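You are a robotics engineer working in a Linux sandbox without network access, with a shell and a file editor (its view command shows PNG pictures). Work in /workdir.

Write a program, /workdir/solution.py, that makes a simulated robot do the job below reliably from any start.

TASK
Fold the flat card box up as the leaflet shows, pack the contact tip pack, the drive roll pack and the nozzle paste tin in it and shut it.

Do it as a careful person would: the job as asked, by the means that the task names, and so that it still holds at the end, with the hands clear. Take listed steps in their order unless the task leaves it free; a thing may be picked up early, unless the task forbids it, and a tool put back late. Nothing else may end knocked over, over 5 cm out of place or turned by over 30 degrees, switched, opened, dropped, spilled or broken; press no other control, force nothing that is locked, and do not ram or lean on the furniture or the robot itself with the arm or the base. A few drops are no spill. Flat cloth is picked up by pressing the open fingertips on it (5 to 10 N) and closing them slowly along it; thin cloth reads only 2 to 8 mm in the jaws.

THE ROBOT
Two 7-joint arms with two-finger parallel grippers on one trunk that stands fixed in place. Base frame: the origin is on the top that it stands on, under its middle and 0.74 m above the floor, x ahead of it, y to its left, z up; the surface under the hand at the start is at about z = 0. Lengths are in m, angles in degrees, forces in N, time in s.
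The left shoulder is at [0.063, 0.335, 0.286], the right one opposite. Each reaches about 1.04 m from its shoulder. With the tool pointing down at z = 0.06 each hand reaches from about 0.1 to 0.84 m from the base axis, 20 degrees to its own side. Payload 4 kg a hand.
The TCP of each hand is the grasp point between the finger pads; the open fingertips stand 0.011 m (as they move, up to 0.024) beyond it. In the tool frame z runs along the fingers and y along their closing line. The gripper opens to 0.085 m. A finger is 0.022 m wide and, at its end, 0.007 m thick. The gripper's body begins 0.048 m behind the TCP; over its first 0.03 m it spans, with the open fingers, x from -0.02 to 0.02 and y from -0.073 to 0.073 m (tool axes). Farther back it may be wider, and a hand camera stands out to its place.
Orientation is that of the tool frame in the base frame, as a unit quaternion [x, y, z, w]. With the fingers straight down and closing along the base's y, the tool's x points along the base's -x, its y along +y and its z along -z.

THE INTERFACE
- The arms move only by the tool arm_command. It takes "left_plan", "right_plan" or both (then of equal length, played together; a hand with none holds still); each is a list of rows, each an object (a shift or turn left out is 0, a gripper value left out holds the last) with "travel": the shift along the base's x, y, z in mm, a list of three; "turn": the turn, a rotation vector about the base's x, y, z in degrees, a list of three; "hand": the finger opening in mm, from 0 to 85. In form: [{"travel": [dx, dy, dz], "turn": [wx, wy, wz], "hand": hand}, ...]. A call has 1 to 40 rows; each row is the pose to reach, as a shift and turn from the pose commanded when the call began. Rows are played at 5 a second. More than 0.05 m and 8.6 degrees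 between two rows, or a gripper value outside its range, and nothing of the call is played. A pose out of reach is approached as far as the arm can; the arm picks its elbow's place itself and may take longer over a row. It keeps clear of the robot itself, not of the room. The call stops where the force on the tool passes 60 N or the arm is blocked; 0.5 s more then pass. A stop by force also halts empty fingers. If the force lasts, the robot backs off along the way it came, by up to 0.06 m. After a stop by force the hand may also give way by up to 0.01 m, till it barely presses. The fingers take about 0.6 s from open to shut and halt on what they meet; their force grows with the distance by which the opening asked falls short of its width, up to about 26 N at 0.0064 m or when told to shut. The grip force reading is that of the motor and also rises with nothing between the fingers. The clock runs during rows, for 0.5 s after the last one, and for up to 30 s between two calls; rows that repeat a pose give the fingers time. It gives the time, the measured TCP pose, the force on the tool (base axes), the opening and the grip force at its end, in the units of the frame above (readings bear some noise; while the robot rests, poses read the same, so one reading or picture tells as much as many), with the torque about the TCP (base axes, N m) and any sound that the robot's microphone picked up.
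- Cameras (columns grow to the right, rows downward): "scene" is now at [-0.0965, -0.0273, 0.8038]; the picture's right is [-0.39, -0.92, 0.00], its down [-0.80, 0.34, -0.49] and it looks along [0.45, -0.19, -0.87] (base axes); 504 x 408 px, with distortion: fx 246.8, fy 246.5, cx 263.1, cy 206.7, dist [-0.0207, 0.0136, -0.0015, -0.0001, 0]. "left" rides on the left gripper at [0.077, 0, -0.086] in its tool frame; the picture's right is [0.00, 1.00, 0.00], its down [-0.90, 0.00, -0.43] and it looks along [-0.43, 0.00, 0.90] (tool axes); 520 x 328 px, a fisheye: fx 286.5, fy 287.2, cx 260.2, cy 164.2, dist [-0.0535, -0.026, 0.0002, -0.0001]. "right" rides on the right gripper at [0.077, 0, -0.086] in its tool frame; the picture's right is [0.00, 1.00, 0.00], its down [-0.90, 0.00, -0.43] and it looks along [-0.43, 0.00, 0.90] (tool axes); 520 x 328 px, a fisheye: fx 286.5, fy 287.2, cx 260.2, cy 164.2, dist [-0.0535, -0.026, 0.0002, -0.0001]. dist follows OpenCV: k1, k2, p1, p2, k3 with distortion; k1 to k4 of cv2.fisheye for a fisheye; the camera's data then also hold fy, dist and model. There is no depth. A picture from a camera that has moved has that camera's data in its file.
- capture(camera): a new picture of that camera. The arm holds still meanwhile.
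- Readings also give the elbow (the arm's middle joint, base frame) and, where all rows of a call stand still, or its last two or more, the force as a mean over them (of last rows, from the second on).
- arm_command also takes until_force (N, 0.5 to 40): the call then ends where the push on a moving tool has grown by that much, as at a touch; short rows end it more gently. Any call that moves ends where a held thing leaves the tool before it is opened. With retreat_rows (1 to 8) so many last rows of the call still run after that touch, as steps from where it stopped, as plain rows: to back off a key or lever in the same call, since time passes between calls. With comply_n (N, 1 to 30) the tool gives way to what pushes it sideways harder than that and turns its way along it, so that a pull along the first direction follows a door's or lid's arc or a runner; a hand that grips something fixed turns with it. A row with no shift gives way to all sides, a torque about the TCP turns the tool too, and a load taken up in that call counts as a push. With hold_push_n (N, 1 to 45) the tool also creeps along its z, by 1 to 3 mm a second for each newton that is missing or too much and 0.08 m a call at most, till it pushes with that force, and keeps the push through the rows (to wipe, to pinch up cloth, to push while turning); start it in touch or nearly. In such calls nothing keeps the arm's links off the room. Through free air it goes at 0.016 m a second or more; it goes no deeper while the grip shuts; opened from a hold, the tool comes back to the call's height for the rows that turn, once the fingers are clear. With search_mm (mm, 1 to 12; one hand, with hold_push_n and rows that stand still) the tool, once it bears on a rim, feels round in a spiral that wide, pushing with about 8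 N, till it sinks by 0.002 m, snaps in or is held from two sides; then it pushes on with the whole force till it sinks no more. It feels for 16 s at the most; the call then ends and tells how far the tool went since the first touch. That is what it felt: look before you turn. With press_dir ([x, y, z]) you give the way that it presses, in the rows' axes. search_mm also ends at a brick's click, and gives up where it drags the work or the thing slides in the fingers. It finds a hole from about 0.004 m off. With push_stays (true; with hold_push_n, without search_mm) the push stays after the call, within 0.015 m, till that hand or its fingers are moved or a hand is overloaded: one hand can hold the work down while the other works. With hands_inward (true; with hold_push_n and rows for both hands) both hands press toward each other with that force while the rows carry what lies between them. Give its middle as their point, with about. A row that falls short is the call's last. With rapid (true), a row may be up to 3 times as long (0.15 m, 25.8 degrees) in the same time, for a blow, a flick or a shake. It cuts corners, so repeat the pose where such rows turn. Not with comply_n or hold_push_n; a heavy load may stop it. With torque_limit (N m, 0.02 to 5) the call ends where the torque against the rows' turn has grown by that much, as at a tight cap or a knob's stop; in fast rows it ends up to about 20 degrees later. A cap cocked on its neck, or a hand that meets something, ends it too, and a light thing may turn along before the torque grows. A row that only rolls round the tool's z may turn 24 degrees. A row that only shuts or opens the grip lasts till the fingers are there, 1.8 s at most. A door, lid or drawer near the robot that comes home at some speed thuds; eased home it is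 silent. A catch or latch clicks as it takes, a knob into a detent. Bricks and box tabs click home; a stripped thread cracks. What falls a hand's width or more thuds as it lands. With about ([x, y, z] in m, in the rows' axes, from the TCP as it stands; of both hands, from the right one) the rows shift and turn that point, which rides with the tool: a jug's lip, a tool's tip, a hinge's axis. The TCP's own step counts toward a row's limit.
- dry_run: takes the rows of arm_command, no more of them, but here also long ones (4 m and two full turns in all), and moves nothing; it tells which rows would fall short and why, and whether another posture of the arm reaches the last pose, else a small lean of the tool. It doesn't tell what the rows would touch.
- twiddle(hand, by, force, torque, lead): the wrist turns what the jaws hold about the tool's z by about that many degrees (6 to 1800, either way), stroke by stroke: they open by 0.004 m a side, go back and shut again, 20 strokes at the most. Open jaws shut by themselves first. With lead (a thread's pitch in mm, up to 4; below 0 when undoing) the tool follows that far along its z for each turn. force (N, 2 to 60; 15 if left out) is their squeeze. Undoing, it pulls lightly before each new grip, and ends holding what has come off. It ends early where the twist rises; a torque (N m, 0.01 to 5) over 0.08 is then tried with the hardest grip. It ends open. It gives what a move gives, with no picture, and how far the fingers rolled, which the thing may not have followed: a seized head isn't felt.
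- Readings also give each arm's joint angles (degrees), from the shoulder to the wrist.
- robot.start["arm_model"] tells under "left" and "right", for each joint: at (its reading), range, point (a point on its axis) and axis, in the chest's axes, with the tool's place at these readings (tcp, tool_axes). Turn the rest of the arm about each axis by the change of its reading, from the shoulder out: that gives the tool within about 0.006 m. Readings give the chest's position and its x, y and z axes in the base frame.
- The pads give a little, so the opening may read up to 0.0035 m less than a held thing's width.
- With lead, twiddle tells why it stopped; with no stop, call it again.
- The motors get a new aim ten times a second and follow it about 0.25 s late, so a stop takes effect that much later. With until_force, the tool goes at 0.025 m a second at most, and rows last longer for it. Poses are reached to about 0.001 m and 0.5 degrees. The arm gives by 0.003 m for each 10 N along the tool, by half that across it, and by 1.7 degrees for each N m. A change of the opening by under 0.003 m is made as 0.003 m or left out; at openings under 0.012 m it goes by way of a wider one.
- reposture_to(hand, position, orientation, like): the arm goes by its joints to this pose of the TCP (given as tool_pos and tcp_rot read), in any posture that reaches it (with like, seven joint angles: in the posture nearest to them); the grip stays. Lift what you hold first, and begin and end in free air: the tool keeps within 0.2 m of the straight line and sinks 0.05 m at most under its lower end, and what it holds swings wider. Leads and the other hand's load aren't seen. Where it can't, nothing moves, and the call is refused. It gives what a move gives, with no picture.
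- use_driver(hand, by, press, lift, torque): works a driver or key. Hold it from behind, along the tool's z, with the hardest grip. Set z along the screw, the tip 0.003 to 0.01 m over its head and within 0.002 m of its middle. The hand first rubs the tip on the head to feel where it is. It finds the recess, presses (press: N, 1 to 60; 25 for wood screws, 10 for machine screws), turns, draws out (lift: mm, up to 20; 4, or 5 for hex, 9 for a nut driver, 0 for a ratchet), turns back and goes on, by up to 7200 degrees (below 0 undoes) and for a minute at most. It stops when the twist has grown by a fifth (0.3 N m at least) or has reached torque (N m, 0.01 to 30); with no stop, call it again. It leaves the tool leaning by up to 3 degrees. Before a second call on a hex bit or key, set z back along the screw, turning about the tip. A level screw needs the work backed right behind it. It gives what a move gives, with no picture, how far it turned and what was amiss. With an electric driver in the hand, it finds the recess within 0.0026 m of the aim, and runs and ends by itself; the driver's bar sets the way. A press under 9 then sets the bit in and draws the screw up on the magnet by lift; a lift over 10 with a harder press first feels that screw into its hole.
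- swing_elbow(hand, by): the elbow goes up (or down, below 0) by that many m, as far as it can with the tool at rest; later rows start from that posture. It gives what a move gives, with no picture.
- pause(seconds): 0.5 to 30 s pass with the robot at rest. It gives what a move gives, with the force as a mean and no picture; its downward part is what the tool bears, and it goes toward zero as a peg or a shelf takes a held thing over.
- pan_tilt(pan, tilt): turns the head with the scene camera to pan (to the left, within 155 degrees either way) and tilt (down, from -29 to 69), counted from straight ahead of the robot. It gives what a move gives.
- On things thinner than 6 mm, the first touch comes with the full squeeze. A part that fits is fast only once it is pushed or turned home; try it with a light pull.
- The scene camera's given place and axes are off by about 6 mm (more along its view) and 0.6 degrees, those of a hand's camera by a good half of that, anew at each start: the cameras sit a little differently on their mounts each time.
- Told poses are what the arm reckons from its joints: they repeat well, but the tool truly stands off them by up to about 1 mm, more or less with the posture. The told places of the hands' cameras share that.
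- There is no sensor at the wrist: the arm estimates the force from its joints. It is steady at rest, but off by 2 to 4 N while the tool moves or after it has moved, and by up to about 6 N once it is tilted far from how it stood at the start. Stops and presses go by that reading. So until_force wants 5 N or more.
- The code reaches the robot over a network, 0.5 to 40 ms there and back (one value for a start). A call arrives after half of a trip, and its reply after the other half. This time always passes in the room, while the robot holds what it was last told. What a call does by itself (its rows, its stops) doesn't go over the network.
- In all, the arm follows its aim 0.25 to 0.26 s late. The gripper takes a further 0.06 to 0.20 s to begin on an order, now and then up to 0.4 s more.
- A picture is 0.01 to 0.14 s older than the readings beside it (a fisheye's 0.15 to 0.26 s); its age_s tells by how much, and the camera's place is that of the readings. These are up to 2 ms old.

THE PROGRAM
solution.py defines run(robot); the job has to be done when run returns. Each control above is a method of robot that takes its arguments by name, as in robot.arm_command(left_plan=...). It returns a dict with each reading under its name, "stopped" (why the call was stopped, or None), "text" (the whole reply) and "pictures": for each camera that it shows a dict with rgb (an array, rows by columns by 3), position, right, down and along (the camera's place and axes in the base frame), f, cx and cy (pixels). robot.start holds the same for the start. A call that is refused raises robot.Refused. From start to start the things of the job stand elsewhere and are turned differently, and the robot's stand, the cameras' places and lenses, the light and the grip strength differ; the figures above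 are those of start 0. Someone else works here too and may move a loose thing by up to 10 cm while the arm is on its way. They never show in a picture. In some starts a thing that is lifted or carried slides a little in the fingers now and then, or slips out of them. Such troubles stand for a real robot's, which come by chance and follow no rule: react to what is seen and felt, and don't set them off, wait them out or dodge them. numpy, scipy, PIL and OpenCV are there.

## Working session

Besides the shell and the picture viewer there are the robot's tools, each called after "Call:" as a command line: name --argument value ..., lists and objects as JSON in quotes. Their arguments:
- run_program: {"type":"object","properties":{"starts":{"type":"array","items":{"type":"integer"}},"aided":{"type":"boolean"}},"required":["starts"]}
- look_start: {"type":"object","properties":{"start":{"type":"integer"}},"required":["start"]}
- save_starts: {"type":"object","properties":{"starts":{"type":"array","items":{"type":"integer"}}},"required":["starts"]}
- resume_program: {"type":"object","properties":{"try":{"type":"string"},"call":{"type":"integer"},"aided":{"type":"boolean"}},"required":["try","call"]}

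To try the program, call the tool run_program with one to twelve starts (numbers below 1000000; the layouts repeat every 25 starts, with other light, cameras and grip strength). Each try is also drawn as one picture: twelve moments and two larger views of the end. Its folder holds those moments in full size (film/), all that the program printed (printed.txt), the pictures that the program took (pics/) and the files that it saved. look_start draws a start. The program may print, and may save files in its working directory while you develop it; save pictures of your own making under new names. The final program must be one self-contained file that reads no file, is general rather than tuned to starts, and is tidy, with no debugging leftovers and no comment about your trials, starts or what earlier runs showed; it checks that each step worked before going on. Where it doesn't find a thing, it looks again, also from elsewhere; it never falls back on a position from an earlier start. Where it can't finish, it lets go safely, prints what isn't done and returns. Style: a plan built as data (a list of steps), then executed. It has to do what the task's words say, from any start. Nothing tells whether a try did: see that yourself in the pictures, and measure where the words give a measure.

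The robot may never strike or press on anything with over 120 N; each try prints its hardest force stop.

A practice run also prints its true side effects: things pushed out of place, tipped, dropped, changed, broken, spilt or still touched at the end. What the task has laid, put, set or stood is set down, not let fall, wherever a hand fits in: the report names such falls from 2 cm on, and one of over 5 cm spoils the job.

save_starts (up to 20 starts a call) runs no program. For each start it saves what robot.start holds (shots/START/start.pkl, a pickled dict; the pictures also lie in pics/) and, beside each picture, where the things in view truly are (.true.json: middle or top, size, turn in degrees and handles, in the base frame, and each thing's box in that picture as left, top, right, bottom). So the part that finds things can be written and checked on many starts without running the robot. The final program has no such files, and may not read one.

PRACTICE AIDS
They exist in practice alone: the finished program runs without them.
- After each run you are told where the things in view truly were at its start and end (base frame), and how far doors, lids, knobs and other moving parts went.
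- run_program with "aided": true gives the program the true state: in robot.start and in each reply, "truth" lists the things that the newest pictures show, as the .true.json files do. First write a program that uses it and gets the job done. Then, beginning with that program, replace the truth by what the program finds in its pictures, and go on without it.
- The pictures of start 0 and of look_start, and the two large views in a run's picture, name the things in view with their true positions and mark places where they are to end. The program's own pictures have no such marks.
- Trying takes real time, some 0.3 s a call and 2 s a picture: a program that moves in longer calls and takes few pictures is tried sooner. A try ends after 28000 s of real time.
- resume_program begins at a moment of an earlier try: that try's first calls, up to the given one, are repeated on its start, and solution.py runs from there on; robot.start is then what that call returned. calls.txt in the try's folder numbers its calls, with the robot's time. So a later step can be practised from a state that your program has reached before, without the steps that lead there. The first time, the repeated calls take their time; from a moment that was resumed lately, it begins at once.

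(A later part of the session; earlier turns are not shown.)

View /workdir/pics/v.png

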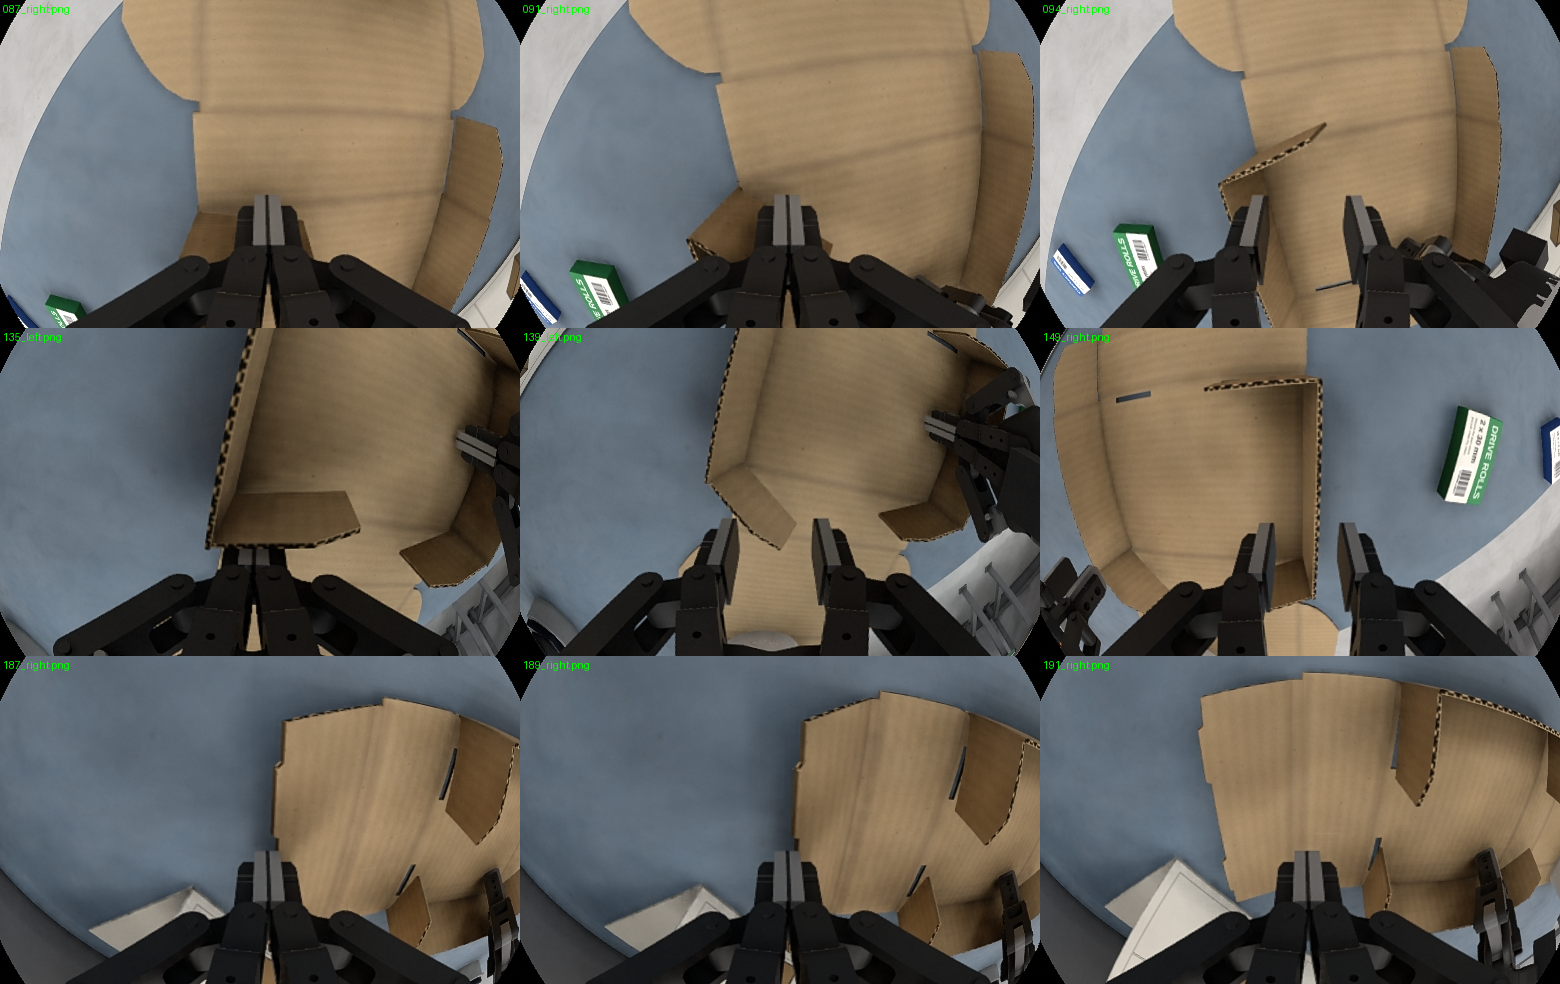

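```bash
cd /workdir; ls; ls src dev runs; wc -l src/*.py dev/*.py
```

```text
dev
pics
runs
shots
solution.py
src
start0
dev:
base.py
cam.py
debug.py
e.py
full.py
kin.py
kin0.py
lib0.py
mk.sh
mock.py
ops.py
proto.py
sheet.py

runs:
002_start1
004_start2
005_start9
006_start12
007_start12
008_start12
009_start12
010_start12
011_start12
012_start12
013_start12
014_start12
015_start12
016_start18
017_start9
018_start12
019_start12
019_start37
020_start12
021_start12
022_start12
023_start12
024_start12
025_start12
026_start12

src:
a_geometry.py
b_arm.py
c_world.py
d_plan.py
e_rig.py
g_ops.py
  106 src/a_geometry.py
  104 src/b_arm.py
  119 src/c_world.py
  199 src/d_plan.py
  113 src/e_rig.py
  146 src/g_ops.py
   79 dev/base.py
   27 dev/cam.py
   35 dev/debug.py
    4 dev/e.py
   13 dev/full.py
   29 dev/kin.py
   12 dev/kin0.py
   67 dev/lib0.py
   40 dev/mock.py
   36 dev/ops.py
  113 dev/proto.py
    8 dev/sheet.py
 1250 total
```

```bash
cd /workdir; cat src/a_geometry.py src/c_world.py
```

```text
"""Fold a flat mailer box, pack three spares in it and shut it.

Lengths are in mm and angles in degrees. A pose is a 4x4 matrix; that of a hand has its origin
at the tip of the shut fingers. The box frame lies under the middle of the box's floor, with y
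toward the lid.
"""
import re
from dataclasses import dataclass, field, replace
from itertools import product

import cv2
import numpy as np
from scipy import ndimage
from scipy.optimize import least_squares
from scipy.spatial.transform import Rotation

X, Y, Z = np.eye(3)
HANDS = ("left", "right")
OTHER = {"left": "right", "right": "left"}


class Trouble(Exception):
    """A step did not go as it should."""


# ---------------------------------------------------------------- geometry

def vec(*values):
    return np.array(values, float)


def unit(v):
    return v / np.linalg.norm(v, axis=-1, keepdims=True)


def cos_sin(angle):
    return np.cos(np.radians(angle)), np.sin(np.radians(angle))


def turn(axis, angle):
    return Rotation.from_rotvec(unit(axis) * np.radians(angle)).as_matrix()


def pose(place, axes=np.eye(3)):
    result = np.eye(4)
    result[:3, :3], result[:3, 3] = axes, place
    return result


def flat_pose(x, y, yaw):
    return pose([x, y, 0], turn(Z, yaw))


def yaw_of(frame):
    return np.degrees(np.arctan2(frame[1, 0], frame[0, 0]))


def wrap(angle):
    return (angle + 180) % 360 - 180


def apply(frame, points):
    return points @ frame[:3, :3].T + frame[:3, 3]


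def unapply(frame, points):
    return (points - frame[:3, 3]) @ frame[:3, :3]


def about(point, axis, angle):
    rotation = turn(axis, angle)
    return pose(point - rotation @ point, rotation)


def shifted(frame, shift):
    return pose(shift) @ frame


def upright(camera_side, toward=X, lean=0):
    """Axes of a hand that points down, with its wrist leaning `toward` a level direction."""
    return turn(np.cross(Z, toward), lean) @ np.column_stack([camera_side, np.cross(-Z, camera_side), -Z])


def between(first, last, share):
    spin = Rotation.from_matrix(last[:3, :3] @ first[:3, :3].T).as_rotvec()
    return pose(first[:3, 3] + share * (last[:3, 3] - first[:3, 3]),
                Rotation.from_rotvec(share * spin).as_matrix() @ first[:3, :3])


def apart(first, last):
    """Distance and angle between two poses."""
    cosine = (np.trace(last[:3, :3] @ first[:3, :3].T) - 1) / 2
    return np.linalg.norm(last[:3, 3] - first[:3, 3]), np.degrees(np.arccos(np.clip(cosine, -1, 1)))


def block_distance(points, frame, half):
    beyond = np.abs(unapply(frame, points)) - half
    return np.linalg.norm(np.maximum(beyond, 0), axis=-1) + np.minimum(beyond.max(-1), 0)


def rod_distance(points, start, end, radius):
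    along = end - start
    share = np.clip((points - start) @ along / (along @ along), 0, 1)
    return np.linalg.norm(points - start - share[..., None] * along, axis=-1) - radius


# ---------------------------------------------------------------- the box and the room

CARD = 3.0
SIDE_X, EAR_Y, WALL_Y, WALL_HEIGHT, WALL_TOP = 86.5, 73.3, 76.6, 53.0, 7.0
LID_Y, FLAP_Y, WING_X, TUCK = 129.6, 273.0, 82.0, 45.0
INNER_EDGE = -188.0


@dataclass
class Panel:
    parent: str
    hinge: np.ndarray    # a point of the crease, in the flat blank
    out: np.ndarray      # from the crease toward the free edge
    outline: np.ndarray


def blank_panels():
    def panel(parent, hinge, out, outline):
        return Panel(parent, vec(*hinge, CARD / 2), out, np.array([(*point, CARD / 2) for point in outline], float))

    def both_halves(half):
        return half + [(-x, y) for x, y in reversed(half)]

    top, inner, edge = -WALL_Y - WALL_HEIGHT, -WALL_Y - WALL_HEIGHT - WALL_TOP, SIDE_X + WALL_HEIGHT
    panels = {
        "floor": panel(None, (0, 0), X, both_halves([(SIDE_X, -WALL_Y), (SIDE_X, WALL_Y)])),
        "front": panel("floor", (0, -WALL_Y), -Y, both_halves([(88, top), (88, -WALL_Y)])),
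        "top": panel("front", (0, top), -Y, both_halves([(82, inner), (82, top)])),
        "inner": panel("top", (0, inner), -Y, both_halves([(82, INNER_EDGE), (82, inner)])),
        "back": panel("floor", (0, WALL_Y), Y, both_halves([(88, WALL_Y), (88, LID_Y)])),
        "lid": panel("back", (0, LID_Y), Y, both_halves([(WING_X, LID_Y), (WING_X, FLAP_Y)])),
        "flap": panel("lid", (0, FLAP_Y), Y, both_halves([(78, FLAP_Y), (67, FLAP_Y + TUCK)]))}
    for sx in (1, -1):
        panels["side", sx] = panel("floor", (sx * SIDE_X, 0), sx * X, [
            (sx * SIDE_X, -EAR_Y), (sx * edge, -EAR_Y), (sx * edge, EAR_Y), (sx * SIDE_X, EAR_Y)])
        for sy in (1, -1):
            panels["ear", sx, sy] = panel(("side", sx), (sx * SIDE_X, sy * EAR_Y), sy * Y, [
                (sx * x, sy * y) for x, y in ((89.5, EAR_Y), (139, EAR_Y), (139, 114), (131, 132), (89.5, 132))])
        curve = [(WING_X + TUCK * sine, 185 - 52 * cosine) for cosine, sine in zip(*cos_sin(np.arange(0, 91, 15)))]
        panels["wing", sx] = panel("lid", (sx * WING_X, 200), sx * X, [
            (sx * x, y) for x, y in curve + [(WING_X + TUCK, 245), (WING_X, 268)]])
    return panels


PANELS = blank_panels()


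def panel_frames(angles):
    """For each panel, what takes a point of the flat blank to its place in the box frame."""
    frames = {None: np.eye(4)}
    for name, panel in PANELS.items():
        frames[name] = frames[panel.parent] @ about(panel.hinge, np.cross(panel.out, Z), angles.get(name, 0))
    return frames


def panel_blocks(angles):
    frames, blocks = panel_frames(angles), []
    for name, panel in PANELS.items():
        low, high = panel.outline.min(0), panel.outline.max(0)
        blocks.append((frames[name] @ pose((low + high) / 2), (high - low + CARD * Z) / 2))
    return blocks


def card_points(angles, spacing=14):
    """Points along the outlines of all panels, in the box frame."""
    frames, points = panel_frames(angles), []
    for name, panel in PANELS.items():
        for a, b in zip(panel.outline, np.roll(panel.outline, -1, 0)):
            points.append(apply(frames[name], np.linspace(a, b, int(np.linalg.norm(b - a) / spacing) + 1, endpoint=False)))
    return np.vstack(points)


LEAFLET_FACE = np.array([(-210, -96.5, 0), (210, -96.5, 0), (210, 56, 265), (-210, 56, 265)], float)
LEAFLET_PLANES = np.array([(1, 0, 0, 210), (-1, 0, 0, 210), (0, 0, 1, 266), (0, -1, 0, 96.5), (0, 1, 0, 96.5),
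                           (0, -0.867, 0.499, 84), (0, 0.989, 0.151, 97)])
TRUNK_RODS = [(vec(0, 0, -50), vec(0, 0, 40), 56), (vec(-15, 0, 100), vec(-170, 0, 780), 37),
              (vec(-170, 0, 800), vec(-97, 0, 800), 90)] + [(top * vec(1, 1, 0), top, 52) for top in SHOULDER.values()]
TRUNK_PLATE = (pose([-25, 0, 85]), vec(120, 32, 16))


@dataclass
class Scene:
    """What is known of the things on the table."""
    box: np.ndarray = None
    angles: dict = field(default_factory=dict)
    leaflet: np.ndarray = None
    items: dict = field(default_factory=dict)
    table: np.ndarray = None    # edges as rows of outward normal and offset

    def inset(self, points):
        """How far inside the table's edges the points are."""
        return (self.table[:, 2] - points[..., :2] @ self.table[:, :2].T).min(-1)

    def distance(self, points, card=False):
        """From the points to the trunk, the leaflet and the loose items. Flat card slides under the trunk."""
        gaps = [rod_distance(points, *rod) for rod in TRUNK_RODS] + [block_distance(points, *TRUNK_PLATE)]
        if card:
            gaps = [np.where(points[..., 2] < CARD, 99, np.min(gaps, 0))]
        if self.leaflet is not None:
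            gaps.append((unapply(self.leaflet, points) @ LEAFLET_PLANES[:, :3].T - LEAFLET_PLANES[:, 3]).max(-1))
        gaps += [block_distance(points, frame, ITEMS[name].size * vec(.5, .5, 1)) for name, frame in self.items.items()]
        return np.min(gaps, 0)

    def box_distance(self, points):
        local = unapply(self.box, points)
        return np.min([block_distance(local, *block) for block in panel_blocks(self.angles)], 0)


@dataclass
class Item:
    size: np.ndarray
    round: bool = False


ITEMS = {"contact tip pack": Item(vec(62, 42, 18)),
         "drive roll pack": Item(vec(75, 40, 18)),
         "nozzle paste tin": Item(vec(50, 50, 19), True)}
```

```bash
cd /workdir; cat src/g_ops.py dev/base.py dev/e.py dev/debug.py
```

```text
# ---------------------------------------------------------------- ways to work on the box

def crease_frame(name, slide=0):
    """On the table under a crease of the flat blank, with x toward the panel's free edge."""
    panel = PANELS[name]
    along = np.cross(Z, panel.out)
    return pose(panel.hinge * vec(1, 1, 0) + slide * along, np.column_stack([panel.out, along, Z]))


def tip_extent(axes, direction):
    """Half the extent of the shut fingertips in a direction."""
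    return 11 * abs(axes[:, 0] @ direction) + 7 * abs(axes[:, 1] @ direction)


def stances(camera_sides, leans=(0, -12, 12, -24, 24)):
    """Hand axes for work on a crease along y, each with its cost."""
    return [(upright(side, Y, lean), abs(lean) / 160) for side in camera_sides for lean in leans]


def holding_ways(points, states):
    """Ways to press the card down with shut fingers, clear of the panels in all of the states."""
    ways = []
    for (x, y), lean, bearing, spin in product(points, (12, 26, 40), range(0, 360, 45), range(0, 360, 90)):
        axes = upright(turn(Z, bearing + spin) @ X, turn(Z, bearing) @ X, lean)
        down = pose([x, y, CARD + tip_extent(axes, Z)], axes)
        ways.append(Way(np.array([shifted(down, 75 * Z), down]), cost=lean / 300))
    poses = np.array([[shifted(way.poses[1], rise * Z) for rise in (0, 25, 50)] for way in ways])
    balls, room = hand_balls(poses, 0), np.inf
    for angles in states:
        frames = panel_frames(angles)
        for name, block in zip(PANELS, panel_blocks(angles)):
            if frames[name][2, 2] < 0.99:
                room = np.minimum(room, (block_distance(balls, *block) - HAND_BALLS[:, 3]).min((1, 2)))
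    return [way for way, clear in zip(ways, np.broadcast_to(room, len(ways)) > 5) if clear]


def lifting_ways(name, length, slides, keys, opening=0):
    ways = []
    for slide, (axes, cost) in product(slides, stances((Y, -Y))):
        frame = crease_frame(name, slide)
        poses = [frame @ pose([out, 0, up], axes) for out, up in [(length + 14, 80), (length + 14, 3)] + keys]
        ways.append(Way(np.array(poses), opening, cost + abs(slide) / 600, {"frame": frame, "axes": axes}))
    return ways


class Stroke:
    """Poses of the working hand in the plane across a crease."""

    def __init__(self, way, box):
        self.frame, self.axes = box @ way.detail["frame"], way.detail["axes"]
        self.out = self.frame[:3, 0]

    def at(self, out, up, opening=0):
        """The inner face of the inner finger is `out` from the crease, and its lowest point `up`."""
        place = vec(out + tip_extent(self.axes, X) + opening / 2, 0, up + tip_extent(self.axes, Z))
        return self.frame @ pose(place + tip_retreat(opening) * self.axes[:, 2], self.axes), opening


def catch_edge(rig, hand, stroke, length, force):
    """Sets the fingers on the table against a panel's edge; gives where they are aimed across the crease."""
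    rig.move(hand, stroke.at(length + 6, 6))
    rig.move(hand, stroke.at(length + 6, -0.5), stroke.at(length - 3, -0.5), step=4)
    rig.bear(hand, -stroke.out, force)
    return (rig.aim[hand] - stroke.at(0, 0)[0])[:3, 3] @ stroke.out


def fold_over(rig, hand, stroke, length, angle, dwell, force=13, radius=33):
    reach = catch_edge(rig, hand, stroke, length, force)
    def on_face(a):
        cosine, sine = cos_sin(a)
        return stroke.at(radius * cosine + 1.5 * sine, 1.5 + radius * sine - 1.5 * cosine)
    arc = [stroke.at(reach * cosine, reach * sine) for cosine, sine in zip(*cos_sin(np.arange(5, 56, 5)))]
    rig.move(hand, *arc, *map(on_face, np.linspace(80, angle, 8)), step=8)
    rig.wait(dwell)
    rig.move(hand, *map(on_face, np.linspace(angle, 80, 5)[1:]), stroke.at(22, 32), stroke.at(22, 80))


def ear_ways(sx, sy):
    """The shut fingers sweep an ear in by its foot; then they open and squeeze it flat against the side."""
    ways = []
    for side, (outward, endward, cost) in product((Y, -Y), ((18, 0, 0), (18, 12, .03), (18, 24, .12), (24, -8, .15))):
        def at(out, along, up, lean=6):
            axes = turn(Y, lean) @ upright(side, sx * sy * Y, endward)
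            return crease_frame(("side", sx)) @ pose([out, sx * sy * (EAR_Y + along), up + 11 * abs(axes[2, 0])], axes)

        def sweep(angle):
            (cosine, sine), late = cos_sin(angle), max(angle - 45, 0) / 45
            radius = 46 - 10 * late
            return at(9 - radius * sine - 7 * late, 12.5 + radius * cosine, 11 + 17 * late, outward + (6 - outward) * late)

        shut = (at(2, -34, 26), 0)
        moves = [
            [(at(44, 58, 80, outward), 0), at(24, 58, 12, outward)],
            [sweep(angle) for angle in range(0, 91, 15)],
            [(at(-34 + opening / 2, 12.5, 26), opening) for opening in (14, 26, 38, 50, 60, 60)],
            [at(-3, 2, 26), at(-1, -10, 26), at(3, -20, 26), (at(4, -28, 26), 36), shut, shut, shut],
            [(at(2, -34, 26), 36), at(2, -34, 26), at(-4, -36, 36), at(-17, -36, 34), at(-8, -36, 50), at(-2, -36, 85)]]
        keys = [moves[0][0][0], moves[0][1], sweep(45), sweep(90), shut[0], moves[-1][-1]]
        ways.append(Way(np.array(keys), 40, cost, {"moves": moves}))
    return ways


def carried(frame, waypoints):
    return [(frame @ point[0], point[1]) if isinstance(point, tuple) else frame @ point for point in waypoints]


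def fold_ear(rig, hand, way, box, peek):
    for k, waypoints in enumerate(way.detail["moves"]):
        rig.move(hand, *carried(box, waypoints), step=30 if k == 0 else 12)
        if k in (1, 3): peek()


def pinching_ways(walls):
    """Ways to take hold of a raised wall from above."""
    ways = []
    for name, slide, (axes, cost) in product(walls, (0, -25, 25), stances((Y, -Y), (0, -15, 15, -30, 30))):
        grip = crease_frame(name, slide) @ pose([-3.5 * (name == "front"), 0, 22 + tip_extent(axes, Z)], axes)
        ways.append(Way(np.array([shifted(grip, 62 * Z), grip]), 45, cost + abs(slide) / 500))
    return ways


def roll_front(rig, hand, stroke, peek):
    reach = catch_edge(rig, hand, stroke, -INNER_EDGE - WALL_Y, 8)
    rig.move(hand, *[stroke.at(56.5 + (reach - 56.5) * cosine, (reach - 56.5) * sine)
                     for cosine, sine in zip(*cos_sin(np.arange(5, 46, 5)))], step=8)
    peek()
    rig.move(hand, stroke.at(78, 32), step=8)
    peek()
    rig.move(hand, stroke.at(62, 52), stroke.at(42, 66), step=8)
    peek()
    rig.move(hand, stroke.at(18, 76), stroke.at(-8, 82), step=8)
    peek()
    rig.move(hand, stroke.at(-8, 84, 28), stroke.at(-8, 86, 56), stroke.at(-25, 82, 56), stroke.at(-36, 70, 56), stroke.at(-40, 58, 56), step=8)
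    peek()
    rig.move(hand, stroke.at(-40, 44, 56), step=5)
    peek()
    rig.move(hand, stroke.at(-40, 42, 46), stroke.at(-40, 40, 36), stroke.at(-38, 28, 34), step=5)
    peek()
    rig.move(hand, stroke.at(-28, 24, 26), stroke.at(-20, 22, 18), step=5)
    peek()
    rig.move(hand, stroke.at(-10.5, 20, 0), stroke.at(-10.5, 20, 0), step=5)
    peek()
    rig.move(hand, stroke.at(-25.5, 20, 30), stroke.at(-25.5, 20, 30), stroke.at(-25.5, 85, 30))
    peek()


def start(robot,saved=None):
    rig=Rig(robot); sc=Scene()
    if saved:
        sc.box=flat_pose(*saved['box']); sc.leaflet=flat_pose(*saved['leaflet']); sc.angles=dict(saved['angles']); sc.items={k:flat_pose(*v) for k,v in saved['items'].items()}
    else: use_truth(sc,robot.start['truth'])
    sc.table=np.array([[-.7071,-.7071,250],[.7071,-.7071,1000]]) if abs(yaw_of(sc.box))<120 or saved else np.array([[1,0,300.],[0,1,700]])
    rig.home={h:nearest_posture(h,pose(p,upright(-X)),vec(*q)) for h,p,q in(('left',[544,-3,330],[32.6, 40.9, -4.9, 42.6, 3.2, 96.6, 144.0]),('right',[413,-554,261],[-10.7, 17.1, 29.4, 92.0, -8.7, 73.1, -138.4]))}
    return rig,sc
def lift(rig,h):
    z=rig.aim[h][2,3]
    if z<75: rig.nudge(h,(80-z)*Z)
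def go(rig,sc,goals):
    order=list(goals)
    for plan in (order,order[::-1]):
        if rig.travel(plan[0],goals[plan[0]],sc):
            if len(plan)==1 or rig.travel(plan[1],goals[plan[1]],sc): return
    h=OTHER[order[0]]
    assert rig.travel(h,rig.home[h],sc)
    for h in order: assert rig.travel(h,goals[h],sc)
held={}
def pair(rig,sc,works,holds,force=24):
    w,h,m=best_pair(works,holds,sc.box,sc)
    if held:
        keep=[x for x in holds if np.allclose(x.poses,held['way'].poses)]
        w2,h2,m2=best_pair(works,keep,sc.box,sc) if keep else (None,None,-9)
        if m2>max(m-.25,0) and h2.hand==held['way'].hand:
            print('pair keep',round(m2,2),w2.hand,w2.poses[1][:3,3],w2.poses[1][:3,2]); lift(rig,w2.hand)
            if rig.travel(w2.hand,w2.joints[0],sc): return w2
    print('pair',round(m,2),w.hand,w.poses[1][:3,3],w.poses[1][:3,2],'hold',h.poses[1][:3,3],h.poses[1][:3,2])
    for x in HANDS: lift(rig,x)
    if rig.opening(h.hand)>3: rig.grip(h.hand,0)
    go(rig,sc,{h.hand:h.joints[0],w.hand:w.joints[0]})
    rig.move(h.hand,shifted(sc.box@h.poses[1],8*Z)); rig.nudge(h.hand,-12*Z,step=5); rig.bear(h.hand,-Z,force)
    held['way']=h
    return w

def slide(rig,sc,goal,w):
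    print('slide',w.hand,round(w.merit,2),unapply(sc.box,goal[:3,3]),round(wrap(yaw_of(goal)-yaw_of(sc.box))))
    for x in HANDS: lift(rig,x)
    held.clear(); o=OTHER[w.hand]
    if body_gap(body_balls(w.hand,w.joints,45),rig.body(o)[None]).min()<30: assert rig.travel(o,rig.home[o],sc)
    go(rig,sc,{w.hand:w.joints[0]}); g=w.detail['grip']; h=w.hand
    rig.move(h,(w.poses[0],45),w.poses[0],w.poses[1]); rig.grip(h,0)
    rig.move(h,*[between(sc.box,goal,t)@g for t in np.linspace(0,1,9)[1:]],step=15)
    rig.grip(h,30); rig.move(h,w.poses[-1]); sc.box=goal
    look(rig,sc,h,'slid')
def ready(rig,sc,jobs,walls):
    if jobs[0].choose(sc.box,sc)[2]<GOOD and walls:
        r=find_station(jobs,pinching_ways(walls),sc)
        if r and not np.allclose(r[0],sc.box): slide(rig,sc,*r)
    return pair(rig,sc,jobs[0].works,jobs[0].holds)
def dump(sc):
    f=lambda T:[round(float(v),1) for v in(T[0,3],T[1,3],yaw_of(T))]
    print('SAVED',dict(box=f(sc.box),leaflet=f(sc.leaflet),angles={k:round(v) for k,v in sc.angles.items() if abs(v)>2},items={k:f(v) for k,v in sc.items.items()}))
def tray_jobs():
    pts=list(product((-50,-25,0,25,50),(-45,0,45))); A={}; jobs=[]
    for sx in(1,-1):
        n=('side',sx); st=[{**A,n:a} for a in(0,45,90,115,140)]
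        jobs.append((n,Job(lifting_ways(n,53,(0,-30,30),[(10,35),(-22,22),(30,80)]),holding_ways(pts,st),st))); A[n]=80
    for sx,sy in product((-1,1),(1,-1)):
        n=('ear',sx,sy); st=[{**A,n:a} for a in(0,45,90,130,170)]
        jobs.append((n,Job(ear_ways(sx,sy),holding_ways(pts,st),st))); A[n]=90
    st=[{**A,'front':a,'top':b,'inner':b} for a,b in((0,0),(45,10),(90,0),(90,25),(90,45),(90,70))]
    jobs.append(('front',Job(lifting_ways('front',111.4,(0,-15,15),[(60,70),(20,88),(-12,58),(-3,22),(-3,85)],56),holding_ways(pts,st),st)))
    return jobs
def run_tray(rig,sc,first=0):
    jobs=tray_jobs()
    for i,(n,job) in list(enumerate(jobs))[first:]:
        if n=='front': dump(sc)
        w=ready(rig,sc,[j for _,j in jobs[i:]],[k for k in(('side',1),('side',-1)) if sc.angles.get(k,0)>50])
        if n[0]=='side':
            fold_over(rig,w.hand,Stroke(w,sc.box),53,150,6); look(rig,sc,w.hand,'side'); sc.angles[n]=80
        elif n[0]=='ear':
            def peek(): look(rig,sc,w.hand,keep=True,only=[short(n),short(('side',n[1]))])
            fold_ear(rig,w.hand,w,sc.box,peek); rig.wait(.5); look(rig,sc,w.hand,'ear'); sc.angles[n]=90
        else:
            def peek(): rep(rig,sc,w.hand); look(rig,sc,w.hand,keep=True,only=['front','top','inner','side','fear'])
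            roll_front(rig,w.hand,Stroke(w,sc.box),peek)
S={'box': [281.0, -353.0, 80.0], 'leaflet': [491.0, -63.0, -47.0], 'angles': {}, 'items': {'contact tip pack': [430.0, -714.0, -146.0], 'drive roll pack': [392.0, -583.0, -179.0], 'nozzle paste tin': [612.0, -626.0, -98.0]}}
def run(robot):
    rig,sc=start(robot,S); sc.angles={('side',1):80,('side',-1):82}
    if robot.start['clock']>1: use_truth(sc,robot.start['truth'])
    run_tray(rig,sc,2); look(rig,sc)
np.set_printoptions(precision=1,suppress=True,linewidth=150)
def log_reply(o):
    for l in o['text'].split('\n'):
        k=l.split(':')[0]
        if k in('clock','chest position','chest axes','head pan, tilt') or k.startswith(('left_','right_')) or 'joints allow' in k or 'as much as was asked' in l or not l: continue
        print('   !',l[:170])
def log_stride(rig,h,q):
    d=np.array(rig.reading[h+'_joint angles'])-q
    if np.abs(d).max()>12 or VERBOSE: print('  stride',h,rig.reading['clock'],np.round(q),'off',np.round(d))
VERBOSE=False
TN={'front wall':'front','wall top':'top','inner wall':'inner','back wall':'back','lid':'lid','lid flap':'flap'}
for _n,_s in(('right',1),('left',-1)):
    TN[_n+' side']=('side',_s); TN[_n+' lid wing']=('wing',_s); TN[_n+' front ear']=('ear',_s,-1); TN[_n+' back ear']=('ear',_s,1)
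def short(k): return k if isinstance(k,str) else 'RL'[k[1]<0]+('' if len(k)<3 else 'bf'[k[2]<0])+k[0]
def use_truth(scene,T,tag='',only=None,keep=False):
    out=[]
    for t in T:
        if 'centre' not in t: continue
        n=t['name']; f=flat_pose(t['centre'][0]*1000,t['centre'][1]*1000,t.get('yaw',0))
        if 'now' in t:
            k=TN[n[14:]]; scene.angles[k]=t['now']
            if abs(t['now'])>1.5 and (only is None or any(o in short(k) for o in only)): out.append(f"{short(k)}={t['now']:.0f}")
        elif n=='flat card box':
            if scene.box is not None:
                d=unapply(scene.box,f[:3,3]); a=wrap(yaw_of(f)-yaw_of(scene.box))
                if np.linalg.norm(d)>1.5 or abs(a)>1.1 or t['tilt']: out.append(f"MOVED {d[:2]} {a:.0f} tilt {t['tilt']}")
            if not keep: scene.box=f
        elif n=='leaflet': scene.leaflet=f
        elif n in ITEMS: scene.items[n]=f
    if tag is not None: print('  look',tag,' '.join(sorted(out)))
def look(rig,scene,cam='scene',tag='',only=None,keep=False):
    use_truth(scene,rig.robot.capture(camera=cam)['truth'],tag,only,keep)
def rep(rig,scene,h,tag=''):
    m=unapply(scene.box,rig.measured(h)[:3,3]); a=unapply(scene.box,rig.aim[h][:3,3])
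    print(f"{tag} {h[0]} t={rig.reading['clock']} tip={m} err={m-a} F={rig.force(h)@scene.box[:3,:3]} w={rig.opening(h):.1f}")
```

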